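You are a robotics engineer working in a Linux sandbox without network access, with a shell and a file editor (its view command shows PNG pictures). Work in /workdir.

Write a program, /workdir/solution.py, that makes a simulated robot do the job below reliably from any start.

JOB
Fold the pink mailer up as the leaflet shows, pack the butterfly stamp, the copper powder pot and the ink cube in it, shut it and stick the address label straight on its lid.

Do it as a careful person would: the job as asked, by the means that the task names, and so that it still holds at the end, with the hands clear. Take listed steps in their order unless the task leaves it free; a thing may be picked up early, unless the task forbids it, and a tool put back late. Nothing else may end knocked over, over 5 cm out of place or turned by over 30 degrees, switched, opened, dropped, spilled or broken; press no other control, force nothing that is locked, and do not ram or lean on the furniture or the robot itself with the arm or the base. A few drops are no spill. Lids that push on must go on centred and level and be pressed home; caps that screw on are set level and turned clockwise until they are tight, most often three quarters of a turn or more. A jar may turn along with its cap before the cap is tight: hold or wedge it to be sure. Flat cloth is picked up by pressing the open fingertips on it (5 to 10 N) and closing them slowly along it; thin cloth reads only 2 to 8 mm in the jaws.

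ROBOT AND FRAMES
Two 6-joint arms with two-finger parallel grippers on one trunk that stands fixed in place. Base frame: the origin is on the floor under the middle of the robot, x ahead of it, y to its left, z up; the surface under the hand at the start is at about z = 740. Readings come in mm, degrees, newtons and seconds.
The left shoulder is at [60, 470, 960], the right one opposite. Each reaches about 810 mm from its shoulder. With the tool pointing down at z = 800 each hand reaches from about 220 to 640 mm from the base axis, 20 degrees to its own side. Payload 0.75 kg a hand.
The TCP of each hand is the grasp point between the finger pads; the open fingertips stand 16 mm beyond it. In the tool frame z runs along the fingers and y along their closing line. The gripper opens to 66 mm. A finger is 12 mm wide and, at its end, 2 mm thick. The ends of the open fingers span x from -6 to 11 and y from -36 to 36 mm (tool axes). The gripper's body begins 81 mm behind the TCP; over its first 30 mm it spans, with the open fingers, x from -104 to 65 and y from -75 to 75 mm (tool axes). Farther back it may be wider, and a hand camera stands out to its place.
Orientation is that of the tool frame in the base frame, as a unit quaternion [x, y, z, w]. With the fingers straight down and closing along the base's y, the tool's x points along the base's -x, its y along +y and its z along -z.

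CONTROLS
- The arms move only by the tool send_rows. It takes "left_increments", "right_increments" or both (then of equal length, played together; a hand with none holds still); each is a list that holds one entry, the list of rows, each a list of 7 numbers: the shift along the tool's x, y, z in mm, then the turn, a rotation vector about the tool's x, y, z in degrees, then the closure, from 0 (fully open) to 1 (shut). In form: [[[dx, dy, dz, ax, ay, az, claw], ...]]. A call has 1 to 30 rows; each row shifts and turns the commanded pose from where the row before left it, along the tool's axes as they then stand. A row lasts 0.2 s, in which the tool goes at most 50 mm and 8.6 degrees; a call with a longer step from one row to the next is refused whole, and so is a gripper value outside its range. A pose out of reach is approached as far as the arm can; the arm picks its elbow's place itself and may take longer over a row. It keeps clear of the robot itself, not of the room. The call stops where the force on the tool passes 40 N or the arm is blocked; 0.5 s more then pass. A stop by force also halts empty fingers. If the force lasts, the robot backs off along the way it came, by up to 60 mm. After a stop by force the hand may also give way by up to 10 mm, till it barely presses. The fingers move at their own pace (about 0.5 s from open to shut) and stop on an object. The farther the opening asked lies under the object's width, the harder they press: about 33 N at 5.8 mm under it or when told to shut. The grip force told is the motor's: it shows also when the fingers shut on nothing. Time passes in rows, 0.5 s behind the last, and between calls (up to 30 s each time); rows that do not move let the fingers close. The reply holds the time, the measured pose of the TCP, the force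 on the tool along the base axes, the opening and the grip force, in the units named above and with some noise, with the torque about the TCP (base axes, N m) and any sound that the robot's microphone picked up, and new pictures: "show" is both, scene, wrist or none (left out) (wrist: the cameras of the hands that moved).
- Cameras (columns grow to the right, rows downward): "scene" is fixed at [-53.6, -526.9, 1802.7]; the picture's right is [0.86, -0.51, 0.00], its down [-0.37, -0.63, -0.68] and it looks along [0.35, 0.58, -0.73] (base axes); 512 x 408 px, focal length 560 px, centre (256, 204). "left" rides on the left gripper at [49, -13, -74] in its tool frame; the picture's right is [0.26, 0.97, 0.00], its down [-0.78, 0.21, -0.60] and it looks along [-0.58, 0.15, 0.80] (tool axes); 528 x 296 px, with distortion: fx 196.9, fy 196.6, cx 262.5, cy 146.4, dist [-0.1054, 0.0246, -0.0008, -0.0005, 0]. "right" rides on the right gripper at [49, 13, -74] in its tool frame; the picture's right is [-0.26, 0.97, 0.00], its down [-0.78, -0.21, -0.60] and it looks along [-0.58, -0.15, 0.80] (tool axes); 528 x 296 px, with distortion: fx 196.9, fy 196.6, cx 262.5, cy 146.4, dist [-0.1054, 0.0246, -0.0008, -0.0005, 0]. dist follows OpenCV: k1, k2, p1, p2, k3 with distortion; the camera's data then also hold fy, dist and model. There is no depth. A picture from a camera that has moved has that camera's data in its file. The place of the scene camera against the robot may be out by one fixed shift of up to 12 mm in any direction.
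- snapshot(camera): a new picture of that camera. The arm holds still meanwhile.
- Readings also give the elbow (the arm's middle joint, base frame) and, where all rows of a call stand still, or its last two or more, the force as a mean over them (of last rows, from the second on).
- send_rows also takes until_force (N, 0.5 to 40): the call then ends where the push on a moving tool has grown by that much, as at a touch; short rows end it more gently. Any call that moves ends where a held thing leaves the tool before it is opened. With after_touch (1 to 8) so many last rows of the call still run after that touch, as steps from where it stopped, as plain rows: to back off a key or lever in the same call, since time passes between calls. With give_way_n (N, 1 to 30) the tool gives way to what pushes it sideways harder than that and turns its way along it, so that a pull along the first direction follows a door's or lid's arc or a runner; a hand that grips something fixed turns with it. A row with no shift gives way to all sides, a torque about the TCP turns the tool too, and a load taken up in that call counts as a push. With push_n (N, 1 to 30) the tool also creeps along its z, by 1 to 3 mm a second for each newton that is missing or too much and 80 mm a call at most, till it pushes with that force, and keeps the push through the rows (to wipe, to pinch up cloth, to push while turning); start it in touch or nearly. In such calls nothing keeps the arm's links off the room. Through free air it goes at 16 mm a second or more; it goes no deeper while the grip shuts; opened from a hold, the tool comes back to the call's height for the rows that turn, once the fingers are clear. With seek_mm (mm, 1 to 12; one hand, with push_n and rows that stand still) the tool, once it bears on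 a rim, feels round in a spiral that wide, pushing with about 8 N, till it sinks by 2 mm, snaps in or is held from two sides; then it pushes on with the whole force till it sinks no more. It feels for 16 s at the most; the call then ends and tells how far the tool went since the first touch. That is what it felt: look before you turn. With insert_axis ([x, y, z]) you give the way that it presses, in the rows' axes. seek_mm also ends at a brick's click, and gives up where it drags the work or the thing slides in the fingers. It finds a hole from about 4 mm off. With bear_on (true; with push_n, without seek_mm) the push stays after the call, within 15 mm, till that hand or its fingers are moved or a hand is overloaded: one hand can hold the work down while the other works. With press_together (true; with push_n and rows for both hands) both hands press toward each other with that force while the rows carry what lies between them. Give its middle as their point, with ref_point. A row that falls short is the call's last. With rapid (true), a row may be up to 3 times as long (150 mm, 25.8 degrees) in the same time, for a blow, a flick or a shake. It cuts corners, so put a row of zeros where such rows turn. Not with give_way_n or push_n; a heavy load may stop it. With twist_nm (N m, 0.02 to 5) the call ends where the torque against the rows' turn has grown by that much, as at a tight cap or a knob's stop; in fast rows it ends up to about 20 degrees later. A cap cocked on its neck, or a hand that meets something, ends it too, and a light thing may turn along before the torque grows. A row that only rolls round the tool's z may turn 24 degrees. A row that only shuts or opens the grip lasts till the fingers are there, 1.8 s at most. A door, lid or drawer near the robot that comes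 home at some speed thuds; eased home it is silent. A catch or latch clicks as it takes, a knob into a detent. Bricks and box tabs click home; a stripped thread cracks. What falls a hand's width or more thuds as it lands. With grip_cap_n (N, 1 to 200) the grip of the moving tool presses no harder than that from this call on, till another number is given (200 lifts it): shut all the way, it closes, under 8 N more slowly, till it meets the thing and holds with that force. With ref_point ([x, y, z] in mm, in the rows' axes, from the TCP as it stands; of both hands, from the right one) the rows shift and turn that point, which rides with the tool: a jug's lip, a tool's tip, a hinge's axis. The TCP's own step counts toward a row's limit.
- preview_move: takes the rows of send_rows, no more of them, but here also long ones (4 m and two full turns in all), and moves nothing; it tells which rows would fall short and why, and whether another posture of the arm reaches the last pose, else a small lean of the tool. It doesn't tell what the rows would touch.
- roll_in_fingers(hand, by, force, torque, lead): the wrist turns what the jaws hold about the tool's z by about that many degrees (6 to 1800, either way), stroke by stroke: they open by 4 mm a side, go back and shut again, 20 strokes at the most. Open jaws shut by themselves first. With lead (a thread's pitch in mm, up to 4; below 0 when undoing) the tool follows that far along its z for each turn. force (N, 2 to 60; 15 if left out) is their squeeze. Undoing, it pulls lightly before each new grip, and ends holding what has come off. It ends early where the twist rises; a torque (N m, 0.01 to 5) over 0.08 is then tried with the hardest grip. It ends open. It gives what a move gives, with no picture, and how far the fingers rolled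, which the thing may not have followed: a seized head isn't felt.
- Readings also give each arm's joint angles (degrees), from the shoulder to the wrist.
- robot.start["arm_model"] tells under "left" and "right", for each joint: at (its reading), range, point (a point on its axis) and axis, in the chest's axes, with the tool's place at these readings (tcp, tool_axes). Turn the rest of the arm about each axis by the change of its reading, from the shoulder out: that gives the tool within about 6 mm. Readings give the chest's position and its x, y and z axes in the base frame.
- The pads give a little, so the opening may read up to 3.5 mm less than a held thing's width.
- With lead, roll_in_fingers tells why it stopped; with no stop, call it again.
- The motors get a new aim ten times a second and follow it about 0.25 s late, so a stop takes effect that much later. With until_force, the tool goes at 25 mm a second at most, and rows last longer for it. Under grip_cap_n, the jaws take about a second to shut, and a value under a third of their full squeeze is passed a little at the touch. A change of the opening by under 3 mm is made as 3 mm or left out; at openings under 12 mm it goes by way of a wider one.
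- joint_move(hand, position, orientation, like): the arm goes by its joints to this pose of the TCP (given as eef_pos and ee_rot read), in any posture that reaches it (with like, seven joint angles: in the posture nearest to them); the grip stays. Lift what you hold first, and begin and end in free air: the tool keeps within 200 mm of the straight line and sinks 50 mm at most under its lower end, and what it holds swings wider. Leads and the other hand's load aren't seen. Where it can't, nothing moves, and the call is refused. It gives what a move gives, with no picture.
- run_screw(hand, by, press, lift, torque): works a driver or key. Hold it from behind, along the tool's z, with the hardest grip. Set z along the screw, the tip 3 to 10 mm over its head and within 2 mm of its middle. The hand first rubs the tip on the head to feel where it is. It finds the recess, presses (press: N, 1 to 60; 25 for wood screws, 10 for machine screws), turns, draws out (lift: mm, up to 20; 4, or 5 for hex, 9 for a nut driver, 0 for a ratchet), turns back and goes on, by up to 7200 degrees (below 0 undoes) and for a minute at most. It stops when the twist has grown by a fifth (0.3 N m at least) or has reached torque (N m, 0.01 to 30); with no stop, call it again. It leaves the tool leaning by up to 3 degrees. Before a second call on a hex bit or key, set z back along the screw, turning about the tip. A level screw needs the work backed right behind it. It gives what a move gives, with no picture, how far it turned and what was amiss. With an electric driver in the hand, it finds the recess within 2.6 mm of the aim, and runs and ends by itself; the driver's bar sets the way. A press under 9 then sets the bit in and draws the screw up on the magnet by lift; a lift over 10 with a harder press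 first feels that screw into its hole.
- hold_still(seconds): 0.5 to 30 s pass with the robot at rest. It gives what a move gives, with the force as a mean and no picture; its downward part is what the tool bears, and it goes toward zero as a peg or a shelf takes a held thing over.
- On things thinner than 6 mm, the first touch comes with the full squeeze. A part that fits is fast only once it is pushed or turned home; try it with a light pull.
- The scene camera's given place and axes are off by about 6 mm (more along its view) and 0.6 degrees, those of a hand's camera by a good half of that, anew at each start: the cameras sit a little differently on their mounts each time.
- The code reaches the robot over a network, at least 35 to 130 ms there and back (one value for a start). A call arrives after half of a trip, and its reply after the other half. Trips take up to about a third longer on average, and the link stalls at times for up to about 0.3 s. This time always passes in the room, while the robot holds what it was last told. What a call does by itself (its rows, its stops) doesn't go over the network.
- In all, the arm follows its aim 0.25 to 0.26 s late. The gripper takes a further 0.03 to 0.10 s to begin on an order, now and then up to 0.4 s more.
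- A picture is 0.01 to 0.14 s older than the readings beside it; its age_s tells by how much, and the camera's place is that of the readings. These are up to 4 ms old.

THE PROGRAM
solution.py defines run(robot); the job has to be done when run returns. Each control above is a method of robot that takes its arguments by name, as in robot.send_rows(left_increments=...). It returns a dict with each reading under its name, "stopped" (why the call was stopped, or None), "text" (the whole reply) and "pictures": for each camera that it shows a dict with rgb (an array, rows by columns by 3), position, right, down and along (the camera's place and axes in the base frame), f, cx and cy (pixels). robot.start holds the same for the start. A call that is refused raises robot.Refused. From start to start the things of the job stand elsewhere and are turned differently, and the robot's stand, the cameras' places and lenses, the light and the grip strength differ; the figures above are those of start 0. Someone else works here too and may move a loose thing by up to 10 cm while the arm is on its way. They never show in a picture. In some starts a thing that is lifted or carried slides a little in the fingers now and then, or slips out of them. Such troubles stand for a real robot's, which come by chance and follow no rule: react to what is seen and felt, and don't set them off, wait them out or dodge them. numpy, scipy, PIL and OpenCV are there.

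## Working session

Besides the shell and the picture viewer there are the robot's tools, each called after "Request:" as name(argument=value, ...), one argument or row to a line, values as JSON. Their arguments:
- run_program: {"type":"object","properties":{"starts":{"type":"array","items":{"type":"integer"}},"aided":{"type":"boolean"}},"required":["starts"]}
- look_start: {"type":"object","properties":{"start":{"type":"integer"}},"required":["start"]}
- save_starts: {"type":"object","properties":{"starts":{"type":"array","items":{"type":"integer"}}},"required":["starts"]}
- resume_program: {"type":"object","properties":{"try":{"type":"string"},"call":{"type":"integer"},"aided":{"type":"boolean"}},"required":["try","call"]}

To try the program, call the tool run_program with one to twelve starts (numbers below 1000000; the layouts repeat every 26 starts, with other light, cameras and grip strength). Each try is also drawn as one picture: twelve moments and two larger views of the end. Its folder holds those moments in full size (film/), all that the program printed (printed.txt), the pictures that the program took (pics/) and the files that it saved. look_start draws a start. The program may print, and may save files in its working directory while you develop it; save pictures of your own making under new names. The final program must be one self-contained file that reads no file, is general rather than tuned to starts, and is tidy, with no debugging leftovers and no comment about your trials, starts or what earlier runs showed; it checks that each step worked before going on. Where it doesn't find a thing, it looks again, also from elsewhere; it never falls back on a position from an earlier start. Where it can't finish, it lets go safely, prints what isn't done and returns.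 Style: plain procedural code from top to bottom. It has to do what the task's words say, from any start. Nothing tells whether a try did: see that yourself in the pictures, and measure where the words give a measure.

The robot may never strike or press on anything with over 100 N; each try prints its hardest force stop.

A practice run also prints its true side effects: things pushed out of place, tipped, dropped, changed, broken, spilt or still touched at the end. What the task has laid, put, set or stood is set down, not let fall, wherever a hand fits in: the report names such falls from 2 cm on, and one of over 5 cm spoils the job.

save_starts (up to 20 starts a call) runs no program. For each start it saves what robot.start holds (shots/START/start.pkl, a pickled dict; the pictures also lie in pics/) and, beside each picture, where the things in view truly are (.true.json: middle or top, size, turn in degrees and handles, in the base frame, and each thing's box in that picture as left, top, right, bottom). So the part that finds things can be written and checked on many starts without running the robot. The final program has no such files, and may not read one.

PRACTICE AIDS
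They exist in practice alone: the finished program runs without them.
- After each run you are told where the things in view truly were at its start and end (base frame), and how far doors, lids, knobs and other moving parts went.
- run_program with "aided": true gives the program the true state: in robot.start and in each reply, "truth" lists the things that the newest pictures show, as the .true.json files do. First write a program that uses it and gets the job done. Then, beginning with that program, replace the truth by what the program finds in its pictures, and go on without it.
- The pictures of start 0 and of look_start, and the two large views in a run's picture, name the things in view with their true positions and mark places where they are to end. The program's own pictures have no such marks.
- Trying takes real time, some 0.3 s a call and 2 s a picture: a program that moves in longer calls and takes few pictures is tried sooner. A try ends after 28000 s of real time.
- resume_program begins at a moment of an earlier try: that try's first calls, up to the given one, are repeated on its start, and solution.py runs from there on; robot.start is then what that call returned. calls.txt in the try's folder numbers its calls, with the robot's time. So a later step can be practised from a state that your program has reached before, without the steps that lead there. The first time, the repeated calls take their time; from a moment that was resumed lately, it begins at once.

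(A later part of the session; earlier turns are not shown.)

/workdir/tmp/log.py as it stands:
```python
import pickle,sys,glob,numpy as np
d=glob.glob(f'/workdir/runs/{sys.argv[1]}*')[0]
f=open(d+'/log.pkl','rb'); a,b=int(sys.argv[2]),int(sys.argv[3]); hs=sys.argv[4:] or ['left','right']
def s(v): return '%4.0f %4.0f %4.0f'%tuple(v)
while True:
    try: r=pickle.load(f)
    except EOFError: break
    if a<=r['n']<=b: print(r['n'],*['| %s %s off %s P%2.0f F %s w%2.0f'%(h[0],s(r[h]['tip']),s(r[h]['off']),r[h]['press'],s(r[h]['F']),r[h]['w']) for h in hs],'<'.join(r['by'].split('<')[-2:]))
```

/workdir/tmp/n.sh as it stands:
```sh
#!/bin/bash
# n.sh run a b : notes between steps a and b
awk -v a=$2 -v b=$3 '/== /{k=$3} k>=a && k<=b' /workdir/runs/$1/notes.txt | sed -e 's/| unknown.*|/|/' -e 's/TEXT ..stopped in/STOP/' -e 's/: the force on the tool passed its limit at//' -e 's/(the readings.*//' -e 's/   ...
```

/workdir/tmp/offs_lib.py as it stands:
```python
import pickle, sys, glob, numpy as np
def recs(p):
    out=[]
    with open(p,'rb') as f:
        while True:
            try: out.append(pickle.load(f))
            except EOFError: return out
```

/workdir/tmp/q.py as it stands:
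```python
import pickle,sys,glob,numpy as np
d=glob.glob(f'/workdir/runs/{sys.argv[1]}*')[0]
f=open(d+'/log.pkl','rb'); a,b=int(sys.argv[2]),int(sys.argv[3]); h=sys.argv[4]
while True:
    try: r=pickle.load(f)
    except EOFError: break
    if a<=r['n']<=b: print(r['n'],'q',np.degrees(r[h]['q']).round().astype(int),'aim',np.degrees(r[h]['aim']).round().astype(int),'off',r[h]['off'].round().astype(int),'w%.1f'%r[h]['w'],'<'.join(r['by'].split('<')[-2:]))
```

Request:
run_program(
  starts=[27,28,33,34,36,39],
  aided=true,
)

```text
start 27: the program ran to its end; ended at 1366 s after 691 calls; force stops 1, the hardest at 40 N; side effects: none; picture: runs/077_start27/film.png
truly, at the start (base frame, mm): pink mailer middle [357.0, -11.0, 741.0], turned -63.0 degrees; butterfly stamp middle [574.0, 283.0, 752.0], turned 64.0 degrees; pink mailer inside top [360.0, -9.0, 743.0], turned -63.0 degrees; copper powder pot middle [419.0, 319.0, 758.0], turned -157.0 degrees; ink cube middle [307.0, 289.0, 750.0], turned 61.0 degrees; address label middle [432.0, -408.0, 815.0], turned -91.0 degrees; pink mailer front wall middle [287.0, -46.0, 741.0], turned to 0.0 degrees (shut 90.0, open 0.0); pink mailer right front ear middle [337.0, -141.0, 741.0], turned to -0.0 degrees (shut 90.0, open 0.0); pink mailer right outer wall middle [408.0, -114.0, 741.0], turned to -0.0 degrees (shut 90.0, open 0.0); pink mailer right wall top middle [422.0, -140.0, 741.0], turned to -0.0 degrees (shut 90.0, open 0.0); pink mailer left back ear middle [377.0, 119.0, 741.0], turned to 0.0 degrees (shut 90.0, open 0.0); pink mailer back wall middle [426.0, 24.0, 741.0], turned to -0.0 degrees (shut 90.0, open 0.0); pink mailer right back ear middle [473.0, -72.0, 741.0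], turned to 0.0 degrees (shut 90.0, open 0.0); pink mailer left inner wall middle [278.0, 144.0, 741.0], turned to -0.0 degrees (shut 90.0, open 0.0); pink mailer right inner wall middle [435.0, -166.0, 741.0], turned to -0.0 degrees (shut 90.0, open 0.0); pink mailer left lid wing middle [452.0, 145.0, 741.0], turned to 0.0 degrees (shut 90.0, open 0.0)
truly, at the end (base frame, mm): address label middle [407.0, -32.0, 794.0], turned -85.0 degrees; label feeder middle [470.0, -409.0, 777.0], turned -91.0 degrees; pink mailer right wall top middle [411.0, -95.0, 795.0], turned to 83.9 degrees (shut 90.0, open 0.0); pink mailer left wall top middle [395.0, 74.0, 795.0], turned to 86.4 degrees (shut 90.0, open 0.0); pink mailer right outer wall middle [411.0, -99.0, 768.0], turned to 89.5 degrees (shut 90.0, open 0.0); pink mailer right inner wall middle [410.0, -92.0, 770.0], turned to 95.3 degrees (shut 90.0, open 0.0); pink mailer left outer wall middle [395.0, 78.0, 768.0], turned to 89.5 degrees (shut 90.0, open 0.0); pink mailer left inner wall middle [396.0, 71.0, 769.0], turned to 92.8 degrees (shut 90.0, open 0.0); pink mailer left lid wing middle [397.0, 62.0, 774.0], turned to 103.3 degrees (shut 90.0, open 0.0); pink mailer front wall middle [351.0, -15.0, 768.0], turned to 89.3 degrees (shut 90.0, open 0.0); pink mailer lid middle [403.0, -11.0, 792.0], turned to 91.5 degrees (shut 90.0, open 0.0)
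truly, parts that move: pink mailer front wall turns from 90 (shut) to 0 (open) degrees: 0 at the start, 0 to 155.8 on the way, 89.3 at the end; pink mailer right front ear turns from 90 (shut) to 0 (open) degrees: -0 at the start, -62.2 to 166.8 on the way, 89.4 at the end; pink mailer right outer wall turns from 90 (shut) to 0 (open) degrees: -0 at the start, -0 to 90.5 on the way, 89.5 at the end; pink mailer right wall top turns from 90 (shut) to 0 (open) degrees: -0 at the start, -0 to 98.4 on the way, 83.9 at the end; pink mailer left back ear turns from 90 (shut) to 0 (open) degrees: 0 at the start, 0 to 172 on the way, 89.4 at the end; pink mailer back wall turns from 90 (shut) to 0 (open) degrees: -0 at the start, -0 to 91.4 on the way, 91.2 at the end; pink mailer right back ear turns from 90 (shut) to 0 (open) degrees: 0 at the start, 0 to 172 on the way, 89.4 at the end; pink mailer left inner wall turns from 90 (shut) to 0 (open) degrees: -0 at the start, -0 to 105.6 on the way, 92.8 at the end
ended after step 27, call 691, 1756 s real

start 28: the program ran to its end; ended at 1407 s after 678 calls; force stops 0; side effects: none; picture: runs/077_start28/film.png
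truly, at the start (base frame, mm): pink mailer middle [354.0, 160.0, 741.0], turned -115.0 degrees; butterfly stamp middle [561.0, 366.0, 752.0], turned -155.0 degrees; pink mailer inside top [358.0, 158.0, 743.0], turned -115.0 degrees; copper powder pot middle [362.0, 470.0, 758.0], turned 43.0 degrees; ink cube middle [326.0, 383.0, 750.0], turned 35.0 degrees; address label middle [344.0, -286.0, 815.0], turned -90.0 degrees; pink mailer right wall top middle [293.0, 29.0, 741.0], turned to -0.0 degrees (shut 90.0, open 0.0); pink mailer right inner wall middle [281.0, 2.0, 741.0], turned to -0.0 degrees (shut 90.0, open 0.0); pink mailer right outer wall middle [306.0, 56.0, 741.0], turned to -0.0 degrees (shut 90.0, open 0.0); pink mailer right front ear middle [240.0, 95.0, 741.0], turned to -0.0 degrees (shut 90.0, open 0.0); pink mailer right back ear middle [378.0, 30.0, 741.0], turned to 0.0 degrees (shut 90.0, open 0.0); pink mailer front wall middle [284.0, 193.0, 741.0], turned to 0.0 degrees (shut 90.0, open 0.0); pink mailer right lid wing middle [454.0, 7.0, 741.0], turned to 0.0 degrees (shut 90.0, open 0.0); pink mailer back wall middle [425.0, 127.0, 741.0], turned to -0.0 degrees (shut 90.0, open 0.0); pink mailer lid middle [494.0, 94.0, 741.0], turned to -0.0 degrees (shut 90.0, open 0.0); pink mailer left front ear middle [331.0, 290.0, 741.0], turned to -0.0 degrees (shut 90.0, open 0.0)
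truly, at the end (base frame, mm): address label middle [407.0, -28.0, 794.0], turned -84.0 degrees; label feeder middle [382.0, -286.0, 777.0], turned -90.0 degrees; pink mailer right wall top middle [414.0, -89.0, 794.0], turned to 92.8 degrees (shut 90.0, open 0.0); pink mailer left wall top middle [397.0, 80.0, 794.0], turned to 94.3 degrees (shut 90.0, open 0.0); pink mailer right outer wall middle [414.0, -93.0, 768.0], turned to 89.5 degrees (shut 90.0, open 0.0); pink mailer left outer wall middle [397.0, 84.0, 768.0], turned to 89.5 degrees (shut 90.0, open 0.0); pink mailer right inner wall middle [413.0, -85.0, 768.0], turned to 86.4 degrees (shut 90.0, open 0.0); pink mailer left lid wing middle [399.0, 68.0, 774.0], turned to 103.3 degrees (shut 90.0, open 0.0); pink mailer front wall middle [354.0, -10.0, 768.0], turned to 89.3 degrees (shut 90.0, open 0.0); pink mailer lid middle [406.0, -4.0, 792.0], turned to 91.5 degrees (shut 90.0, open 0.0)
truly, parts that move: pink mailer right wall top turns from 90 (shut) to 0 (open) degrees: -0 at the start, -0 to 99.4 on the way, 92.8 at the end; pink mailer right inner wall turns from 90 (shut) to 0 (open) degrees: -0 at the start, -0 to 106.2 on the way, 86.4 at the end; pink mailer right outer wall turns from 90 (shut) to 0 (open) degrees: -0 at the start, -0 to 90.5 on the way, 89.5 at the end; pink mailer right front ear turns from 90 (shut) to 0 (open) degrees: -0 at the start, -70.5 to 168 on the way, 89.4 at the end; pink mailer right back ear turns from 90 (shut) to 0 (open) degrees: 0 at the start, 0 to 172 on the way, 89.4 at the end; pink mailer front wall turns from 90 (shut) to 0 (open) degrees: 0 at the start, 0 to 158.9 on the way, 89.3 at the end; pink mailer right lid wing turns from 90 (shut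) to 0 (open) degrees: 0 at the start, -3.3 to 172 on the way, 93.8 at the end; pink mailer back wall turns from 90 (shut) to 0 (open) degrees: -0 at the start, -0 to 91.3 on the way, 91.2 at the end
step 4 (turn the blank) took 3 tries
ended after step 27, call 678, 1803 s real

start 33: the program ran to its end; ended at 1541 s after 733 calls; force stops 0; side effects: none; picture: runs/077_start33/film.png
truly, at the start (base frame, mm): pink mailer middle [360.0, 17.0, 741.0], turned 120.0 degrees; butterfly stamp middle [434.0, 386.0, 752.0], turned -65.0 degrees; pink mailer inside top [356.0, 15.0, 743.0], turned 120.0 degrees; copper powder pot middle [304.0, 289.0, 758.0], turned 84.0 degrees; ink cube middle [406.0, 283.0, 750.0], turned 16.0 degrees; address label middle [497.0, -285.0, 815.0], turned -89.0 degrees; pink mailer back wall middle [292.0, -22.0, 741.0], turned to -0.0 degrees (shut 90.0, open 0.0); pink mailer lid middle [225.0, -60.0, 741.0], turned to -0.0 degrees (shut 90.0, open 0.0); pink mailer left back ear middle [346.0, -115.0, 741.0], turned to 0.0 degrees (shut 90.0, open 0.0); pink mailer left lid wing middle [272.0, -144.0, 741.0], turned to 0.0 degrees (shut 90.0, open 0.0); pink mailer tuck flap middle [162.0, -96.0, 741.0], turned to -0.0 degrees (shut 90.0, open 0.0); pink mailer left outer wall middle [416.0, -83.0, 741.0], turned to -0.0 degrees (shut 90.0, open 0.0); pink mailer right lid wing middle [177.0, 24.0, 741.0], turned to 0.0 degrees (shut 90.0, open 0.0); pink mailer right back ear middle [240.0, 72.0, 741.0], turned to 0.0 degrees (shut 90.0, open 0.0); pink mailer left wall top middle [431.0, -109.0, 741.0], turned to -0.0 degrees (shut 90.0, open 0.0); pink mailer left inner wall middle [445.0, -135.0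, 741.0], turned to -0.0 degrees (shut 90.0, open 0.0)
truly, at the end (base frame, mm): address label middle [422.0, -22.0, 794.0], turned -88.0 degrees; label feeder middle [536.0, -285.0, 777.0], turned -89.0 degrees; pink mailer right wall top middle [424.0, -85.0, 794.0], turned to 93.4 degrees (shut 90.0, open 0.0); pink mailer left wall top middle [413.0, 85.0, 795.0], turned to 83.3 degrees (shut 90.0, open 0.0); pink mailer right outer wall middle [424.0, -89.0, 768.0], turned to 89.5 degrees (shut 90.0, open 0.0); pink mailer left outer wall middle [413.0, 88.0, 768.0], turned to 89.5 degrees (shut 90.0, open 0.0); pink mailer right inner wall middle [424.0, -82.0, 768.0], turned to 85.8 degrees (shut 90.0, open 0.0); pink mailer left lid wing middle [415.0, 72.0, 774.0], turned to 103.3 degrees (shut 90.0, open 0.0); pink mailer front wall middle [367.0, -4.0, 768.0], turned to 89.3 degrees (shut 90.0, open 0.0); pink mailer lid middle [419.0, 0.0, 792.0], turned to 91.5 degrees (shut 90.0, open 0.0)
truly, parts that move: pink mailer back wall turns from 90 (shut) to 0 (open) degrees: -0 at the start, -0.2 to 91.4 on the way, 91.2 at the end; pink mailer lid turns from 90 (shut) to 0 (open) degrees: -0 at the start, -2 to 91.5 on the way, 91.5 at the end; pink mailer left back ear turns from 90 (shut) to 0 (open) degrees: 0 at the start, 0 to 172 on the way, 89.4 at the end; pink mailer left lid wing turns from 90 (shut) to 0 (open) degrees: 0 at the start, 0 to 172 on the way, 103.3 at the end; pink mailer tuck flap turns from 90 (shut) to 0 (open) degrees: -0 at the start, -0 to 116.9 on the way, 88 at the end; pink mailer left outer wall turns from 90 (shut) to 0 (open) degrees: -0 at the start, -0 to 90.5 on the way, 89.5 at the end; pink mailer right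 lid wing turns from 90 (shut) to 0 (open) degrees: 0 at the start, -3.6 to 172 on the way, 94.9 at the end; pink mailer right back ear turns from 90 (shut) to 0 (open) degrees: 0 at the start, 0 to 172 on the way, 89.4 at the end
step 4 (turn the blank) took 7 tries
ended after step 27, call 733, 1951 s real

start 34: the program ran to its end; ended at 1411 s after 686 calls; force stops 0; side effects: none; picture: runs/077_start34/film.png
truly, at the start (base frame, mm): pink mailer middle [292.0, -75.0, 741.0], turned -89.0 degrees; butterfly stamp middle [440.0, 152.0, 752.0], turned -25.0 degrees; pink mailer inside top [296.0, -75.0, 743.0], turned -89.0 degrees; copper powder pot middle [488.0, 248.0, 758.0], turned 5.0 degrees; ink cube middle [299.0, 207.0, 750.0], turned -150.0 degrees; address label middle [441.0, -305.0, 815.0], turned -112.0 degrees; pink mailer back wall middle [371.0, -74.0, 741.0], turned to -0.0 degrees (shut 90.0, open 0.0); pink mailer right back ear middle [371.0, -181.0, 741.0], turned to 0.0 degrees (shut 90.0, open 0.0); pink mailer right outer wall middle [294.0, -190.0, 741.0], turned to -0.0 degrees (shut 90.0, open 0.0); pink mailer lid middle [447.0, -72.0, 741.0], turned to -0.0 degrees (shut 90.0, open 0.0); pink mailer front wall middle [215.0, -76.0, 741.0], turned to 0.0 degrees (shut 90.0, open 0.0); pink mailer right wall top middle [295.0, -220.0, 741.0], turned to -0.0 degrees (shut 90.0, open 0.0); pink mailer right lid wing middle [449.0, -168.0, 741.0], turned to 0.0 degrees (shut 90.0, open 0.0); pink mailer left back ear middle [367.0, 34.0, 741.0], turned to 0.0 degrees (shut 90.0, open 0.0); pink mailer left outer wall middle [290.0, 40.0, 741.0], turned to -0.0 degrees (shut 90.0, open 0.0); pink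 mailer right front ear middle [218.0, -184.0, 741.0], turned to -0.0 degrees (shut 90.0, open 0.0)
truly, at the end (base frame, mm): address label middle [420.0, -32.0, 794.0], turned -83.0 degrees; label feeder middle [476.0, -319.0, 777.0], turned -112.0 degrees; pink mailer right wall top middle [429.0, -98.0, 794.0], turned to 92.8 degrees (shut 90.0, open 0.0); pink mailer right outer wall middle [430.0, -101.0, 768.0], turned to 89.5 degrees (shut 90.0, open 0.0); pink mailer left wall top middle [413.0, 72.0, 795.0], turned to 83.4 degrees (shut 90.0, open 0.0); pink mailer right inner wall middle [429.0, -94.0, 768.0], turned to 86.5 degrees (shut 90.0, open 0.0); pink mailer left outer wall middle [413.0, 75.0, 768.0], turned to 89.5 degrees (shut 90.0, open 0.0); pink mailer left lid wing middle [415.0, 59.0, 774.0], turned to 103.2 degrees (shut 90.0, open 0.0); pink mailer front wall middle [370.0, -18.0, 768.0], turned to 89.3 degrees (shut 90.0, open 0.0); pink mailer lid middle [422.0, -13.0, 792.0], turned to 91.5 degrees (shut 90.0, open 0.0)
truly, parts that move: pink mailer back wall turns from 90 (shut) to 0 (open) degrees: -0 at the start, -0 to 91.2 on the way, 91.1 at the end; pink mailer right back ear turns from 90 (shut) to 0 (open) degrees: 0 at the start, 0 to 172 on the way, 89.4 at the end; pink mailer right outer wall turns from 90 (shut) to 0 (open) degrees: -0 at the start, -0 to 90.5 on the way, 89.5 at the end; pink mailer lid turns from 90 (shut) to 0 (open) degrees: -0 at the start, -1.4 to 91.5 on the way, 91.5 at the end; pink mailer front wall turns from 90 (shut) to 0 (open) degrees: 0 at the start, 0 to 158.4 on the way, 89.3 at the end; pink mailer right wall top turns from 90 (shut) to 0 (open) degrees: -0 at the start, -0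 to 98.9 on the way, 92.8 at the end; pink mailer right lid wing turns from 90 (shut) to 0 (open) degrees: 0 at the start, -3.3 to 172 on the way, 93.6 at the end; pink mailer left back ear turns from 90 (shut) to 0 (open) degrees: 0 at the start, 0 to 172 on the way, 89.4 at the end
ended after step 27, call 686, 1804 s real

start 36: the program ran to its end; ended at 1379 s after 693 calls; force stops 1, the hardest at 49 N; side effects: none; picture: runs/077_start36/film.png
truly, at the start (base frame, mm): pink mailer middle [316.0, -63.0, 741.0], turned -88.0 degrees; butterfly stamp middle [586.0, 356.0, 752.0], turned -90.0 degrees; pink mailer inside top [320.0, -63.0, 743.0], turned -88.0 degrees; copper powder pot middle [471.0, 275.0, 758.0], turned -93.0 degrees; ink cube middle [518.0, 415.0, 750.0], turned 48.0 degrees; address label middle [407.0, -310.0, 815.0], turned -114.0 degrees; pink mailer back wall middle [394.0, -60.0, 741.0], turned to -0.0 degrees (shut 90.0, open 0.0); pink mailer right outer wall middle [320.0, -178.0, 741.0], turned to -0.0 degrees (shut 90.0, open 0.0); pink mailer right back ear middle [397.0, -168.0, 741.0], turned to 0.0 degrees (shut 90.0, open 0.0); pink mailer front wall middle [239.0, -66.0, 741.0], turned to 0.0 degrees (shut 90.0, open 0.0); pink mailer right wall top middle [321.0, -208.0, 741.0], turned to -0.0 degrees (shut 90.0, open 0.0); pink mailer right front ear middle [243.0, -173.0, 741.0], turned to -0.0 degrees (shut 90.0, open 0.0); pink mailer right inner wall middle [322.0, -237.0, 741.0], turned to -0.0 degrees (shut 90.0, open 0.0); pink mailer lid middle [471.0, -58.0, 741.0], turned to -0.0 degrees (shut 90.0, open 0.0); pink mailer right lid wing middle [475.0, -154.0, 741.0], turned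 to 0.0 degrees (shut 90.0, open 0.0); pink mailer left outer wall middle [312.0, 52.0, 741.0], turned to -0.0 degrees (shut 90.0, open 0.0)
truly, at the end (base frame, mm): pink mailer middle [410.0, 14.0, 741.0], turned -86.0 degrees; ink cube middle [377.0, 39.0, 753.0], turned 4.0 degrees; address label middle [416.0, -8.0, 804.0], turned -86.0 degrees; label feeder middle [443.0, -326.0, 777.0], turned -114.0 degrees; pink mailer left wall top middle [404.0, 99.0, 795.0], turned to 84.8 degrees (shut 90.0, open 0.0); pink mailer left outer wall middle [404.0, 102.0, 768.0], turned to 89.5 degrees (shut 90.0, open 0.0); pink mailer left lid wing middle [403.0, 86.0, 784.0], turned to 103.3 degrees (shut 90.0, open 0.0); pink mailer left inner wall middle [404.0, 95.0, 769.0], turned to 94.4 degrees (shut 90.0, open 0.0); pink mailer right wall top middle [416.0, -71.0, 794.0], turned to 91.3 degrees (shut 90.0, open 0.0); pink mailer right outer wall middle [416.0, -74.0, 768.0], turned to 89.5 degrees (shut 90.0, open 0.0); pink mailer right inner wall middle [416.0, -67.0, 769.0], turned to 87.9 degrees (shut 90.0, open 0.0); pink mailer tuck flap middle [362.0, 10.0, 788.0], turned to 96.5 degrees (shut 90.0, open 0.0); pink mailer lid middle [412.0, 14.0, 803.0], turned to 80.8 degrees (shut 90.0, open 0.0); pink mailer front wall middle [358.0, 10.0, 768.0], turned to 89.0 degrees (shut 90.0, open 0.0)
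truly, parts that move: pink mailer back wall turns from 90 (shut) to 0 (open) degrees: -0 at the start, -0 to 91.5 on the way, 89.8 at the end; pink mailer right outer wall turns from 90 (shut) to 0 (open) degrees: -0 at the start, -0 to 90.5 on the way, 89.5 at the end; pink mailer right back ear turns from 90 (shut) to 0 (open) degrees: 0 at the start, 0 to 172 on the way, 89.4 at the end; pink mailer front wall turns from 90 (shut) to 0 (open) degrees: 0 at the start, 0 to 157.9 on the way, 89 at the end; pink mailer right wall top turns from 90 (shut) to 0 (open) degrees: -0 at the start, -0 to 99 on the way, 91.3 at the end; pink mailer right front ear turns from 90 (shut) to 0 (open) degrees: -0 at the start, -67.8 to 163.3 on the way, 89.4 at the end; pink mailer right inner wall turns from 90 (shut) to 0 (open) degrees: -0 at the start, -0 to 106.8 on the way, 87.9 at the end; pink mailer lid turns from 90 (shut) to 0 (open) degrees: -0 at the start, -1.3 to 81.1 on the way, 80.8 at the end
Trouble while trying to crease the left side: stopped in row 5 (right hand): the force on the tool passed its limit at 49 N (the readings are from after the stop); the commanded pose is now the measured one
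step 16 (crease the left side) took 2 tries
ended after step 27, call 693, 1815 s real

start 39: the program ran to its end; ended at 1406 s after 676 calls; force stops 0; side effects: none; picture: runs/077_start39/film.png
truly, at the start (base frame, mm): pink mailer middle [365.0, 93.0, 741.0], turned -110.0 degrees; butterfly stamp middle [443.0, 388.0, 752.0], turned -125.0 degrees; pink mailer inside top [368.0, 92.0, 743.0], turned -110.0 degrees; copper powder pot middle [535.0, 223.0, 758.0], turned 39.0 degrees; ink cube middle [344.0, 403.0, 750.0], turned -111.0 degrees; address label middle [472.0, -217.0, 815.0], turned -102.0 degrees; pink mailer right front ear middle [256.0, 18.0, 741.0], turned to -0.0 degrees (shut 90.0, open 0.0); pink mailer right outer wall middle [326.0, -15.0, 741.0], turned to -0.0 degrees (shut 90.0, open 0.0); pink mailer right wall top middle [316.0, -43.0, 741.0], turned to -0.0 degrees (shut 90.0, open 0.0); pink mailer right inner wall middle [306.0, -71.0, 741.0], turned to -0.0 degrees (shut 90.0, open 0.0); pink mailer front wall middle [291.0, 119.0, 741.0], turned to 0.0 degrees (shut 90.0, open 0.0); pink mailer right back ear middle [401.0, -34.0, 741.0], turned to 0.0 degrees (shut 90.0, open 0.0); pink mailer back wall middle [438.0, 67.0, 741.0], turned to -0.0 degrees (shut 90.0, open 0.0); pink mailer left inner wall middle [423.0, 257.0, 741.0], turned to -0.0 degrees (shut 90.0, open 0.0); pink mailer left wall top middle [413.0, 229.0, 741.0], turned to -0.0 degrees (shut 90.0, open 0.0); pink mailer left outer wall middle [403.0, 201.0, 741.0], turned to -0.0 degrees (shut 90.0, open 0.0)
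truly, at the end (base frame, mm): address label middle [411.0, -29.0, 794.0], turned -86.0 degrees; label feeder middle [510.0, -224.0, 777.0], turned -102.0 degrees; pink mailer right wall top middle [414.0, -94.0, 795.0], turned to 82.9 degrees (shut 90.0, open 0.0); pink mailer left wall top middle [403.0, 76.0, 794.0], turned to 94.8 degrees (shut 90.0, open 0.0); pink mailer right inner wall middle [414.0, -90.0, 770.0], turned to 96.2 degrees (shut 90.0, open 0.0); pink mailer left outer wall middle [403.0, 79.0, 768.0], turned to 89.5 degrees (shut 90.0, open 0.0); pink mailer left lid wing middle [404.0, 63.0, 774.0], turned to 103.3 degrees (shut 90.0, open 0.0); pink mailer front wall middle [357.0, -13.0, 768.0], turned to 89.3 degrees (shut 90.0, open 0.0); pink mailer tuck flap middle [360.0, -12.0, 767.0], turned to 88.0 degrees (shut 90.0, open 0.0); pink mailer lid middle [409.0, -9.0, 792.0], turned to 91.5 degrees (shut 90.0, open 0.0)
truly, parts that move: pink mailer right front ear turns from 90 (shut) to 0 (open) degrees: -0 at the start, -61.3 to 172 on the way, 89.4 at the end; pink mailer right outer wall turns from 90 (shut) to 0 (open) degrees: -0 at the start, -0 to 90.7 on the way, 89.5 at the end; pink mailer right wall top turns from 90 (shut) to 0 (open) degrees: -0 at the start, -0 to 94.4 on the way, 82.9 at the end; pink mailer right inner wall turns from 90 (shut) to 0 (open) degrees: -0 at the start, -0 to 107.1 on the way, 96.2 at the end; pink mailer front wall turns from 90 (shut) to 0 (open) degrees: 0 at the start, 0 to 155.8 on the way, 89.3 at the end; pink mailer right back ear turns from 90 (shut) to 0 (open) degrees: 0 at the start, 0 to 172 on the way, 89.4 at the end; pink mailer back wall turns from 90 (shut) to 0 (open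) degrees: -0 at the start, -0 to 91.2 on the way, 91.2 at the end; pink mailer left inner wall turns from 90 (shut) to 0 (open) degrees: -0 at the start, -0.1 to 107 on the way, 84.4 at the end
ended after step 27, call 676, 1804 s real
```

```bash
cd /workdir && tmp/n.sh 077_start36 16 16 200 | head -20; tmp/n.sh 077_start36 19 27 170 | grep -v "pack:" | head -60; for d in runs/07[467]_start*; do echo -n "${d#runs/} "; awk '/== 19 /{f=1} f && /match (stamp|pot|cube) 110/ && /in box/ {split($0,a,"in box "); gsub(/[\[\]]/," ",a[2]); split(a[2],b," "); if (b[1]>-70 && b[1]<70) printf "%s(%s,%s,%s) ", $3, b[1], b[2], b[4]} END{print ""}' $d/notes.txt; done
```

```text
 349 == 16 crease the left side
 353 STOP row 5 (right hand) 49 N 
 361 [408 33 -82] Rtop=87 Lfe=86 Rout=89 Rin=92 Lbe=82 F=89 | moved [ 8 -12 7] err [0 2 0.3] Lout~2 | 
 371 [408 -54 -90] Rin=93 Rout=90 Rtop=88 F=89 B=87 Lfe=86 Lbe=82 | moved [-2 1 -0] err [1 2 0.4] Lout~3 Ltop~-1 Lin~-1 | crease_side:1653
 378 probe heeled [-2 -4 -0] Rin=93 Rout=90 Rtop=88 Lfe=86 F=89 Lbe=82 T=6 | l off [ 0 -1 -0] w65.9 r off [ 1 -2 -0] w8.4 
 382 probe up [-2 -2 -0] Rin=93 Rout=90 Rtop=88 Lin=4 Ltop=5 Lfe=89 Lout=83 Lbe=88 F=89 | l off [-2 -0 -3] w65.9 r off [ 1 -1 -1] w8.4 
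 384 probe 70 [-1 -2 -0] Rin=93 Rout=90 Rtop=88 Lin=6 Ltop=80 Lfe=88 Lout=78 F=89 Lbe=90 | l off [-2 1 -6] w58.3 r off [ 1 -1 -1] w8.4 
 386 probe 76 [-1 -2 -0] Rin=93 Rout=90 Rtop=88 Lin=8 Ltop=94 Lfe=90 F=89 Lout=90 Lbe=90 | l off [-1 0 -3] w34.6 r off [ 1 -1 -1] w8.4 
 388 probe 118 [-1 -2 -0] Rin=93 Rout=90 Rtop=88 Lin=34 Ltop=99 Lfe=89 Lout=89 Lbe=90 F=89 B=87 | l off [ 1 -1 -0] w10.0 r off [ 1 -1 -1] w8.4 
 392 [408 -52 -90] Rin=92 Rout=90 Rtop=88 F=89 B=87 Lin=14 Lfe=86 Lbe=88 | moved [-0 2 0] err [1 4 0.6] Lout~51 Ltop~49 | crease_side:1671
 424 == 19 pack the butterfly stamp
 439 match stamp 110 0.55 [593 356 764] 269 err [-4 6 0] 0 tilt 0 in box [-356 184 24] -0.8
 462 match stamp 110 0.74 [412 -28 767] 181 err [ 0 1 -0] 0 tilt 0 in box [26 2 27] -89.5
 464 == 20 pack the copper powder pot
 473 match pot 110 0.88 [478 272 776] 4 err [-4 2 0] 0 tilt 0 in box [-274 67 36] 93.7
 497 match pot 110 0.71 [434 29 779] 6 err [-1 -0 -0] 0 tilt 0 in box [-33 22 39] 95.6
 499 == 21 pack the ink cube
 508 match cube 110 0.79 [526 416 761] 48 err [-4 6 0] 0 tilt 0 in box [-416 112 21] 138.0
 528 match cube 110 0.71 [384 28 764] 0 err [1 1 0] 1 tilt 0 in box [-30 -27 24] 90.7
 530 == 22 fold the right wing
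 533 [411 -0 -90] Ltop=84 Rtop=92 Lout=90 Lin=96 Rout=90 Rin=87 | moved [0 2 0] err [-0 1 0.4] | fold_wing:1823
 551 probe right wing [ 4 -0 1] Rwing=172 Rtop=92 Rin=87 Rout=90 B=90 Ltop=84 Lin=96 | l off [-3 1 -2] w1.9 r off [-0 -1 3] w6.2 CLICK
 556 == 23 fold the left wing
 562 [417 -3 -90] Rwing=94 Rtop=92 Ltop=84 Rout=90 Lout=90 Lin=96 Rin=87 | moved [ 6 -3 1] err [-0 1 0.7] | fold_wing:1823
 577 [408 6 -90] Rwing=94 Ltop=84 Rtop=91 Rout=90 Lout=90 Lin=96 Rin=88 | moved [ 3 1 -0] err [-0 1 0.5] | fold_wing:1823
 593 probe left wing [ 5 -3 -0] Lwing=172 Rwing=94 Ltop=84 Lin=96 Lout=90 B=90 Rtop=91 Rin=88 | l off [ 2 -3 -1] w6.2 r off [ 2 1 -2] w1.9 CLICK
 596 == 24 fold the tuck flap
 604 probe 16 r35 [ 9 -6 2] Lwing=172 tuck=21 lid=6 Ltop=84 Lin=96 Lout=90 B=90 Rwing=94 F=90 Rtop=91 T=2 | l off [ 3 -4 -1] w6.2 r off [ 5 6 -1] w0.0 CLICK
 606 probe 25 r35 [ 9 -6 2] Lwing=172 tuck=27 lid=6 Ltop=84 Lin=96 Lout=90 B=90 Rwing=94 F=90 Rtop=91 | l off [ 3 -5 -1] w6.2 r off [ 9 11 -2] w0.0 CLICK
 608 probe 34 r42 [ 9 -6 2] Lwing=172 tuck=34 lid=6 Ltop=84 Lin=96 Lout=90 B=90 Rwing=94 F=90 Rtop=91 | l off [ 3 -5 -1] w6.5 r off [ 8 11 4] w0.0 CLICK
 610 probe 47 r44 [ 9 -6 2] Lwing=172 tuck=48 lid=6 Ltop=84 Lin=96 Lout=90 B=90 Rwing=94 F=90 Rtop=91 | l off [ 3 -5 -1] w6.5 r off [4 8 8] w0.0 CLICK
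 612 probe 61 r44 [ 9 -6 2] Lwing=172 tuck=62 lid=6 Ltop=84 Lin=96 Lout=90 B=90 Rwing=94 F=90 Rtop=91 | l off [ 3 -5 -1] w6.5 r off [ 1 4 11] w0.0 CLICK
 614 probe 77 r42 [ 9 -6 2] Lwing=172 tuck=80 lid=5 Ltop=84 Lin=96 Lout=90 Rwing=94 B=90 F=90 Rtop=91 | l off [ 3 -5 -1] w6.2 r off [-2 0 10] w0.0 CLICK
 616 probe 92 r41 [ 9 -6 2] Lwing=172 tuck=96 lid=4 Ltop=84 Rwing=94 Lin=96 Lout=90 B=90 Rtop=91 F=90 | l off [ 3 -5 -1] w6.2 r off [-3 -2 10] w0.0 CLICK
 618 probe 102 r41 [ 9 -6 2] Lwing=172 tuck=108 lid=3 Ltop=84 Rwing=94 Lin=96 Lout=90 B=90 Rtop=91 F=90 | l off [ 3 -4 -1] w6.2 r off [-4 -3 10] w0.0 CLICK
 626 [420 2 -88] Rwing=94 Lwing=104 Ltop=84 Rtop=91 tuck=55 Lout=90 Rout=90 Lin=96 Rin=88 | moved [12 -3 3] err [-0 1 -0.5] | fold_tuck_flap:1854
 626 == 25 shut the lid
 630 [420 1 -87] Ltop=84 Lout=90 Lin=95 Lwing=104 B=90 F=90 tuck=55 Rwing=94 Rtop=91 | moved [ 0 -1 0] err [-0 -0 -0] | shut_lid:1875
 635 probe lid80 [ 0 0 -0] Ltop=85 Lwing=103 tuck=55 Lout=90 Lin=94 lid=75 F=90 Rwing=94 Rtop=91 B=91 | l off [-0 -1 -1] w0.0 r off [-1 2 8] w0.0 CLICK
 639 STOP row 3 (right hand): the held thing left the tool; the commanded pose is now the measured one']
 642 probe vee [5 1 3] tuck=106 Ltop=85 Lwing=103 Lout=90 Lin=94 lid=76 F=90 Rwing=94 Rtop=91 B=90 | l off [-3 -1 -2] w0.0 r off [-4 -5 6] w32.7 CLICK
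 650 [424 3 -84] Ltop=85 Rtop=91 Lwing=103 Rwing=94 Lout=90 Lin=94 Rout=90 Rin=88 tuck=98 lid=79 F=89 B=91 | moved [4 2 3] err [-1 1 -0.1] tuck~90 | shut_lid:1894
 650 == 26 take the label
 652 [424 3 -84] Ltop=85 Rtop=91 Lwing=103 Rwing=94 Lout=90 Lin=94 Rout=90 Rin=88 tuck=98 lid=79 F=89 B=91 | moved [-0 -0 0] err [-1 1 0.1] | take_label:1912
 657 match label 110 0.77 [ 415 -314 815] 246 err [ 5 -0 0] 0 tilt 0 in box [314 -44 75] -30.7
 665 match label 16 0.40 [ 428 -313 815] 335 err [ 54 -15 -54] 90 tilt 51 in box [315 -31 75] 59.2
 665 == 27 stick the label on
 691 match label 110 0.78 [424 -12 796] 273 err [ 1 -0 -8] -0 tilt 9 in box [15 -2 56] -3.3
074_start0 stamp(27.,0.,89.7) pot(-33.,23.,97.1) cube(-32.,-24.,179.3) 
074_start11 stamp(31.,4.,-0.0) pot(-34.,25.,95.8) cube(-27.,-23.,-0.1) 
074_start19 stamp(28.,-3.,179.6) pot(-34.,22.,94.0) cube(-27.,-27.,89.1) 
074_start3 stamp(30.,-6.,1.5) pot(-33.,23.,91.0) cube(-28.,-23.,-89.6) 
074_start6 stamp(27.,2.,-89.8) pot(-36.,29.,90.4) cube(-26.,-23.,-89.1) 
074_start9 stamp(25.,1.,-0.4) pot(-35.,21.,90.4) cube(-31.,-25.,91.2) 
076_start12 stamp(29.,2.,-90.4) pot(-31.,22.,91.2) cube(-25.,-23.,-179.9) 
076_start17 stamp(31.,-1.,0.7) pot(-34.,20.,92.5) cube(-26.,-26.,179.8) 
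076_start18 stamp(29.,3.,-179.1) pot(-32.,22.,94.1) cube(-28.,-25.,-179.8) 
076_start21 stamp(36.,143.,-161.0) stamp(-2.,-15.,-90.6) 
076_start24 stamp(26.,1.,90.5) pot(-34.,23.,95.6) cube(-29.,-25.,-88.2) 
076_start25 stamp(29.,3.,0.1) pot(-33.,24.,92.9) cube(-26.,-23.,90.8) 
076_start4 stamp(29.,-0.,90.3) pot(-32.,22.,92.2) cube(-25.,-22.,0.0) 
077_start27 stamp(27.,2.,90.4) pot(-33.,20.,95.1) cube(-29.,-26.,90.9) 
077_start28 stamp(28.,-0.,-90.8) pot(-37.,23.,97.3) cube(-27.,-23.,89.6) 
077_start33 stamp(33.,2.,-0.3) pot(-33.,20.,90.7) cube(-29.,-26.,90.7) 
077_start34 stamp(27.,-3.,-0.3) pot(-33.,20.,91.8) cube(-29.,-24.,-89.5) 
077_start36 stamp(26.,2.,-89.5) pot(-33.,22.,95.6) cube(-30.,-27.,90.7) 
077_start39 stamp(29.,4.,-89.6) pot(-32.,23.,91.0) cube(-27.,-24.,-88.7) 
```

View /workdir/runs/077_start36/film.png

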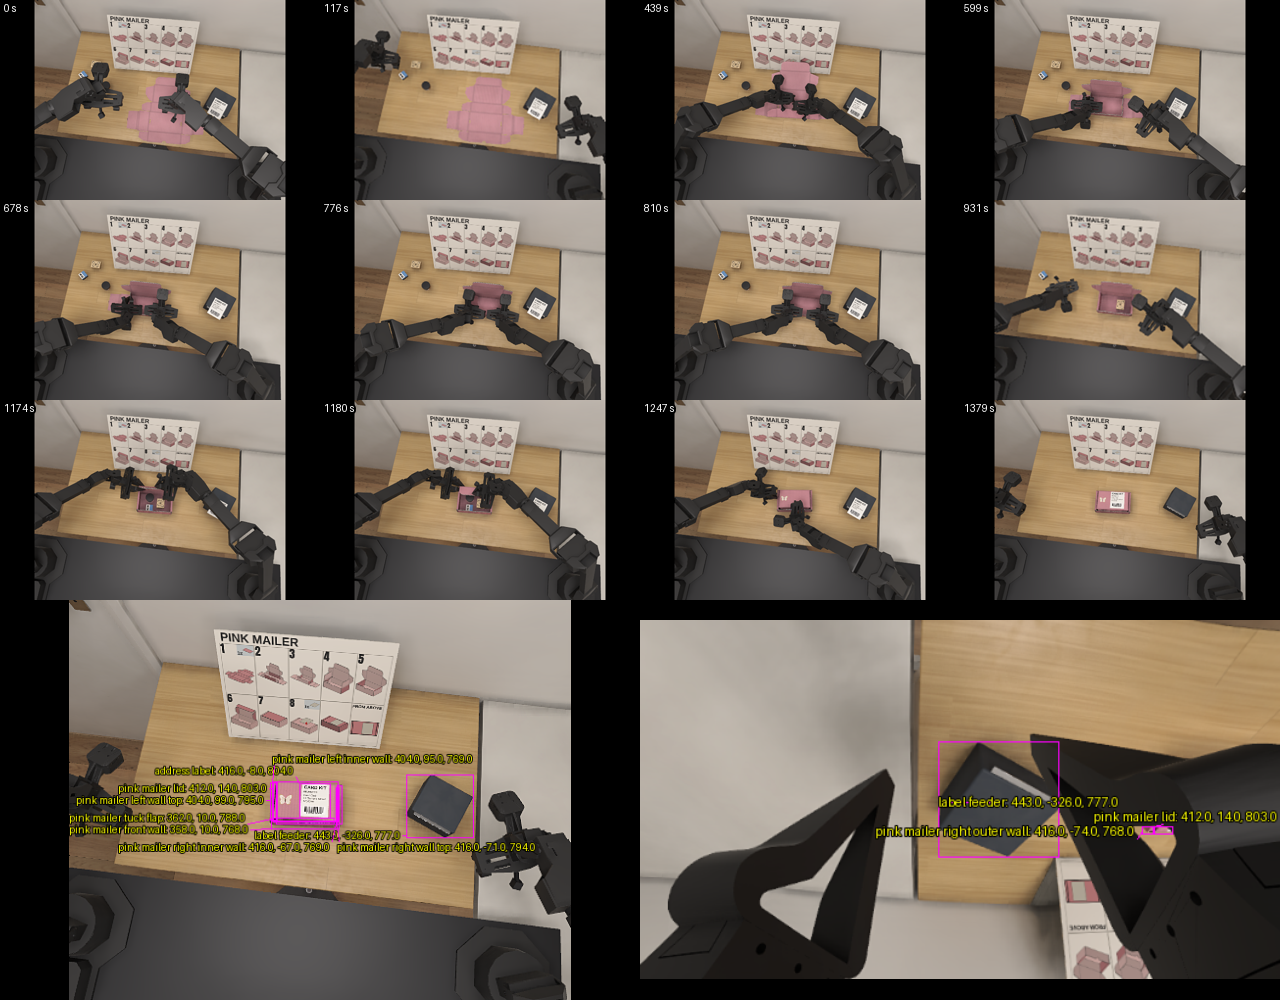

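```bash
cd /workdir && python3 tmp/log.py 077_start36 344 358 right | cut -c1-150; python3 tmp/q.py 077_start36 348 354 right | cut -c1-130; tmp/n.sh 077_start36 14 15 170 | tail -4; grep -h "STOP" runs/07[467]_start*/notes.txt | grep -v "left the tool" | wc -l; grep -H "STOP" runs/07[467]_start*/notes.txt | grep -v "left the tool" | cut -c1-150; grep -H "TEXT.*force" runs/07[467]_start*/notes.txt | cut -c6-130; for d in runs/07[467]_start*; do awk '/== 25 /{f=1} /== 26 /{f=0} f && /shut_lid/ {l=$0} END{match(l,/\| moved.*/); print substr(l,RSTART,90)}' $d/notes.txt; done | grep "~"
```

```text
345 | r  148  -86  201 off    1   -1    0 P 0 F   -9    6   -1 w66 let_go<latch_side:1746
346 | r  149  -86  201 off    1   -1    0 P 0 F   -7    5   -2 w66 let_go<latch_side:1746
347 | r  149  -87  201 off    1   -1    0 P 0 F   -7    6   -1 w66 let_go<latch_side:1746
348 | r  149  -87  201 off    1   -1    1 P 0 F   -7    5   -2 w66 aside<latch_side:1747
349 | r  149  -87  202 off    2   -1    1 P 0 F   -5    3   -1 w66 aside<latch_side:1747
350 | r   83  -15   78 off   -2   -1    3 P 0 F   10   -5    2 w36 hold_for<crease_side:1653
351 | r   85  -15   68 off    0   -1    0 P 0 F   -3    2    4 w36 hold_for<crease_side:1653
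352 | r   75   -7   58 off  -10    7   33 P 0 F   16  -12   29 w37 hold_for<crease_side:1653
353 | r   75   -6   59 off  -10    8   33 P 0 F    3   -0    2 w36 hold_for<crease_side:1653
354 | r   74   -6   59 off   -1    0   -0 P 0 F    1   -0   15 w36 
355 | r   75   -7   58 off   -1   -0   -1 P 0 F   -1    3   15 w60 
356 | r   83  -37   63 off    6   -9  -30 P 0 F   -9    6   -5 w60 
357 | r   80  -36  100 off    4   -8  -30 P 0 F    2    0   -6 w60 
358 | r  151  -85  197 off    2   -3   -3 P 0 F  -10    6    1 w66 
348 q [54  9 99  5 57 -8] aim [54 10 99  5 57 -8] off [ 1 -1  1] w65.9 aside<latch_side:1747
349 q [54  9 99  5 57 -8] aim [54 10 99  5 57 -8] off [ 2 -1  1] w65.9 aside<latch_side:1747
350 q [ 62  37  85 -32  49  82] aim [ 62  37  85 -32  49  82] off [-2 -1  3] w35.9 hold_for<crease_side:1653
351 q [ 62  37  86 -33  48  83] aim [ 62  38  86 -33  49  83] off [ 0 -1  0] w35.9 hold_for<crease_side:1653
352 q [ 62  39  85 -37  45  86] aim [ 62  42  86 -36  45  87] off [-10   7  33] w37.0 hold_for<crease_side:1653
353 q [ 62  39  85 -37  45  86] aim [ 62  42  86 -36  45  87] off [-10   8  33] w35.9 hold_for<crease_side:1653
354 q [ 62  39  86 -37  44  86] aim [ 62  39  85 -37  45  86] off [-1  0  0] w35.9 
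 334 probe free [ 2 -1 -1] Lbe=92 Rtop=79 Lfe=86 Rin=100 Rout=90 Rfe=89 Rbe=89 | l off [3 2 5] w1.9 r off [ 1 1 -1] w32.7 
 338 TEXT ['heard: click']
 344 [399 45 -89] Lbe=92 Lfe=86 B=87 F=88 | moved [ 3 -2 0] err [-0 -0 0.6] Rout~87 Rtop~90 Rin~90 | roll_side:1723
 344 == 15 latch the right side
0
076_start18/notes.txt: 143 TEXT ['stopped in row 1 (right hand): the force on the tool passed its limit at 40 N (the readings
076_start24/notes.txt: 158 TEXT ['stopped in row 1 (right hand): the force on the tool passed its limit at 40 N (the readings
077_start27/notes.txt: 165 TEXT ['stopped in row 1 (right hand): the force on the tool passed its limit at 40 N (the readings
077_start36/notes.txt: 353 TEXT ['stopped in row 5 (right hand): the force on the tool passed its limit at 49 N (the readings
| moved [3. 2. 2.] err [-0.   1.  -0.5] lid~85  | shut_lid:1868
| moved [-0.  0.  0.] err [0. 1. 0.] lid~84  | shut_lid:1868
| moved [7. 3. 5.] err [ 0.  -1.  -0.1] tuck~90  | shut_lid:1868
| moved [-1.  0.  1.] err [ 0. -0. -0.] lid~84  | shut_lid:1868
| moved [2. 0. 2.] err [ 0. -0.  0.] lid~85  | shut_lid:1871
| moved [6. 0. 4.] err [-0. -0. -0.] lid~85  | shut_lid:1871
| moved [ 5. -0.  3.] err [ 1.   0.  -0.3] lid~84  | shut_lid:1871
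| moved [0. 1. 1.] err [1.  0.  0.1] lid~85  | shut_lid:1894
| moved [4. 2. 3.] err [-1.   1.  -0.1] tuck~90  | shut_lid:1894
```

```bash
cd /workdir/tmp && python3 - <<'E'
import glob, numpy as np
from offs_lib import recs
for d in sorted(glob.glob('../runs/07[467]_start*')):
    R=[r for r in recs(d+'/log.pkl') if 'shut_lid' in r['by'] and r['right']['press']>11]
    print(d[8:], [(r['right']['off'].round().tolist(), r['right']['F'].round().tolist()) for r in R][-1:])
E
```

```text
074_start0 [([5.0, -2.0, -3.0], [5.0, -1.0, 15.0])]
074_start11 [([3.0, -2.0, -4.0], [-3.0, 5.0, 8.0])]
074_start19 [([0.0, -0.0, -4.0], [-8.0, 6.0, 9.0])]
074_start3 [([6.0, -2.0, -5.0], [1.0, -1.0, 13.0])]
074_start6 [([6.0, -6.0, -4.0], [-1.0, 2.0, 11.0])]
074_start9 [([7.0, -3.0, -5.0], [-3.0, 3.0, 11.0])]
076_start12 [([2.0, -4.0, -5.0], [-4.0, 4.0, 12.0])]
076_start17 [([1.0, -2.0, -4.0], [-2.0, 2.0, 10.0])]
076_start18 [([2.0, 1.0, -5.0], [0.0, 2.0, 10.0])]
076_start21 []
076_start24 [([1.0, -2.0, -4.0], [0.0, 2.0, 11.0])]
076_start25 [([2.0, -0.0, -5.0], [-4.0, 4.0, 9.0])]
076_start4 [([3.0, -6.0, -3.0], [-2.0, 2.0, 11.0])]
077_start27 [([2.0, -0.0, -2.0], [-5.0, 4.0, 10.0])]
077_start28 [([4.0, -2.0, -3.0], [-2.0, 4.0, 12.0])]
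077_start33 [([4.0, -1.0, -5.0], [-3.0, 2.0, 9.0])]
077_start34 [([5.0, -6.0, -4.0], [-6.0, 5.0, 10.0])]
077_start36 [([-0.0, 6.0, 12.0], [-5.0, 5.0, 22.0])]
077_start39 [([2.0, -2.0, -4.0], [1.0, 1.0, 12.0])]
```

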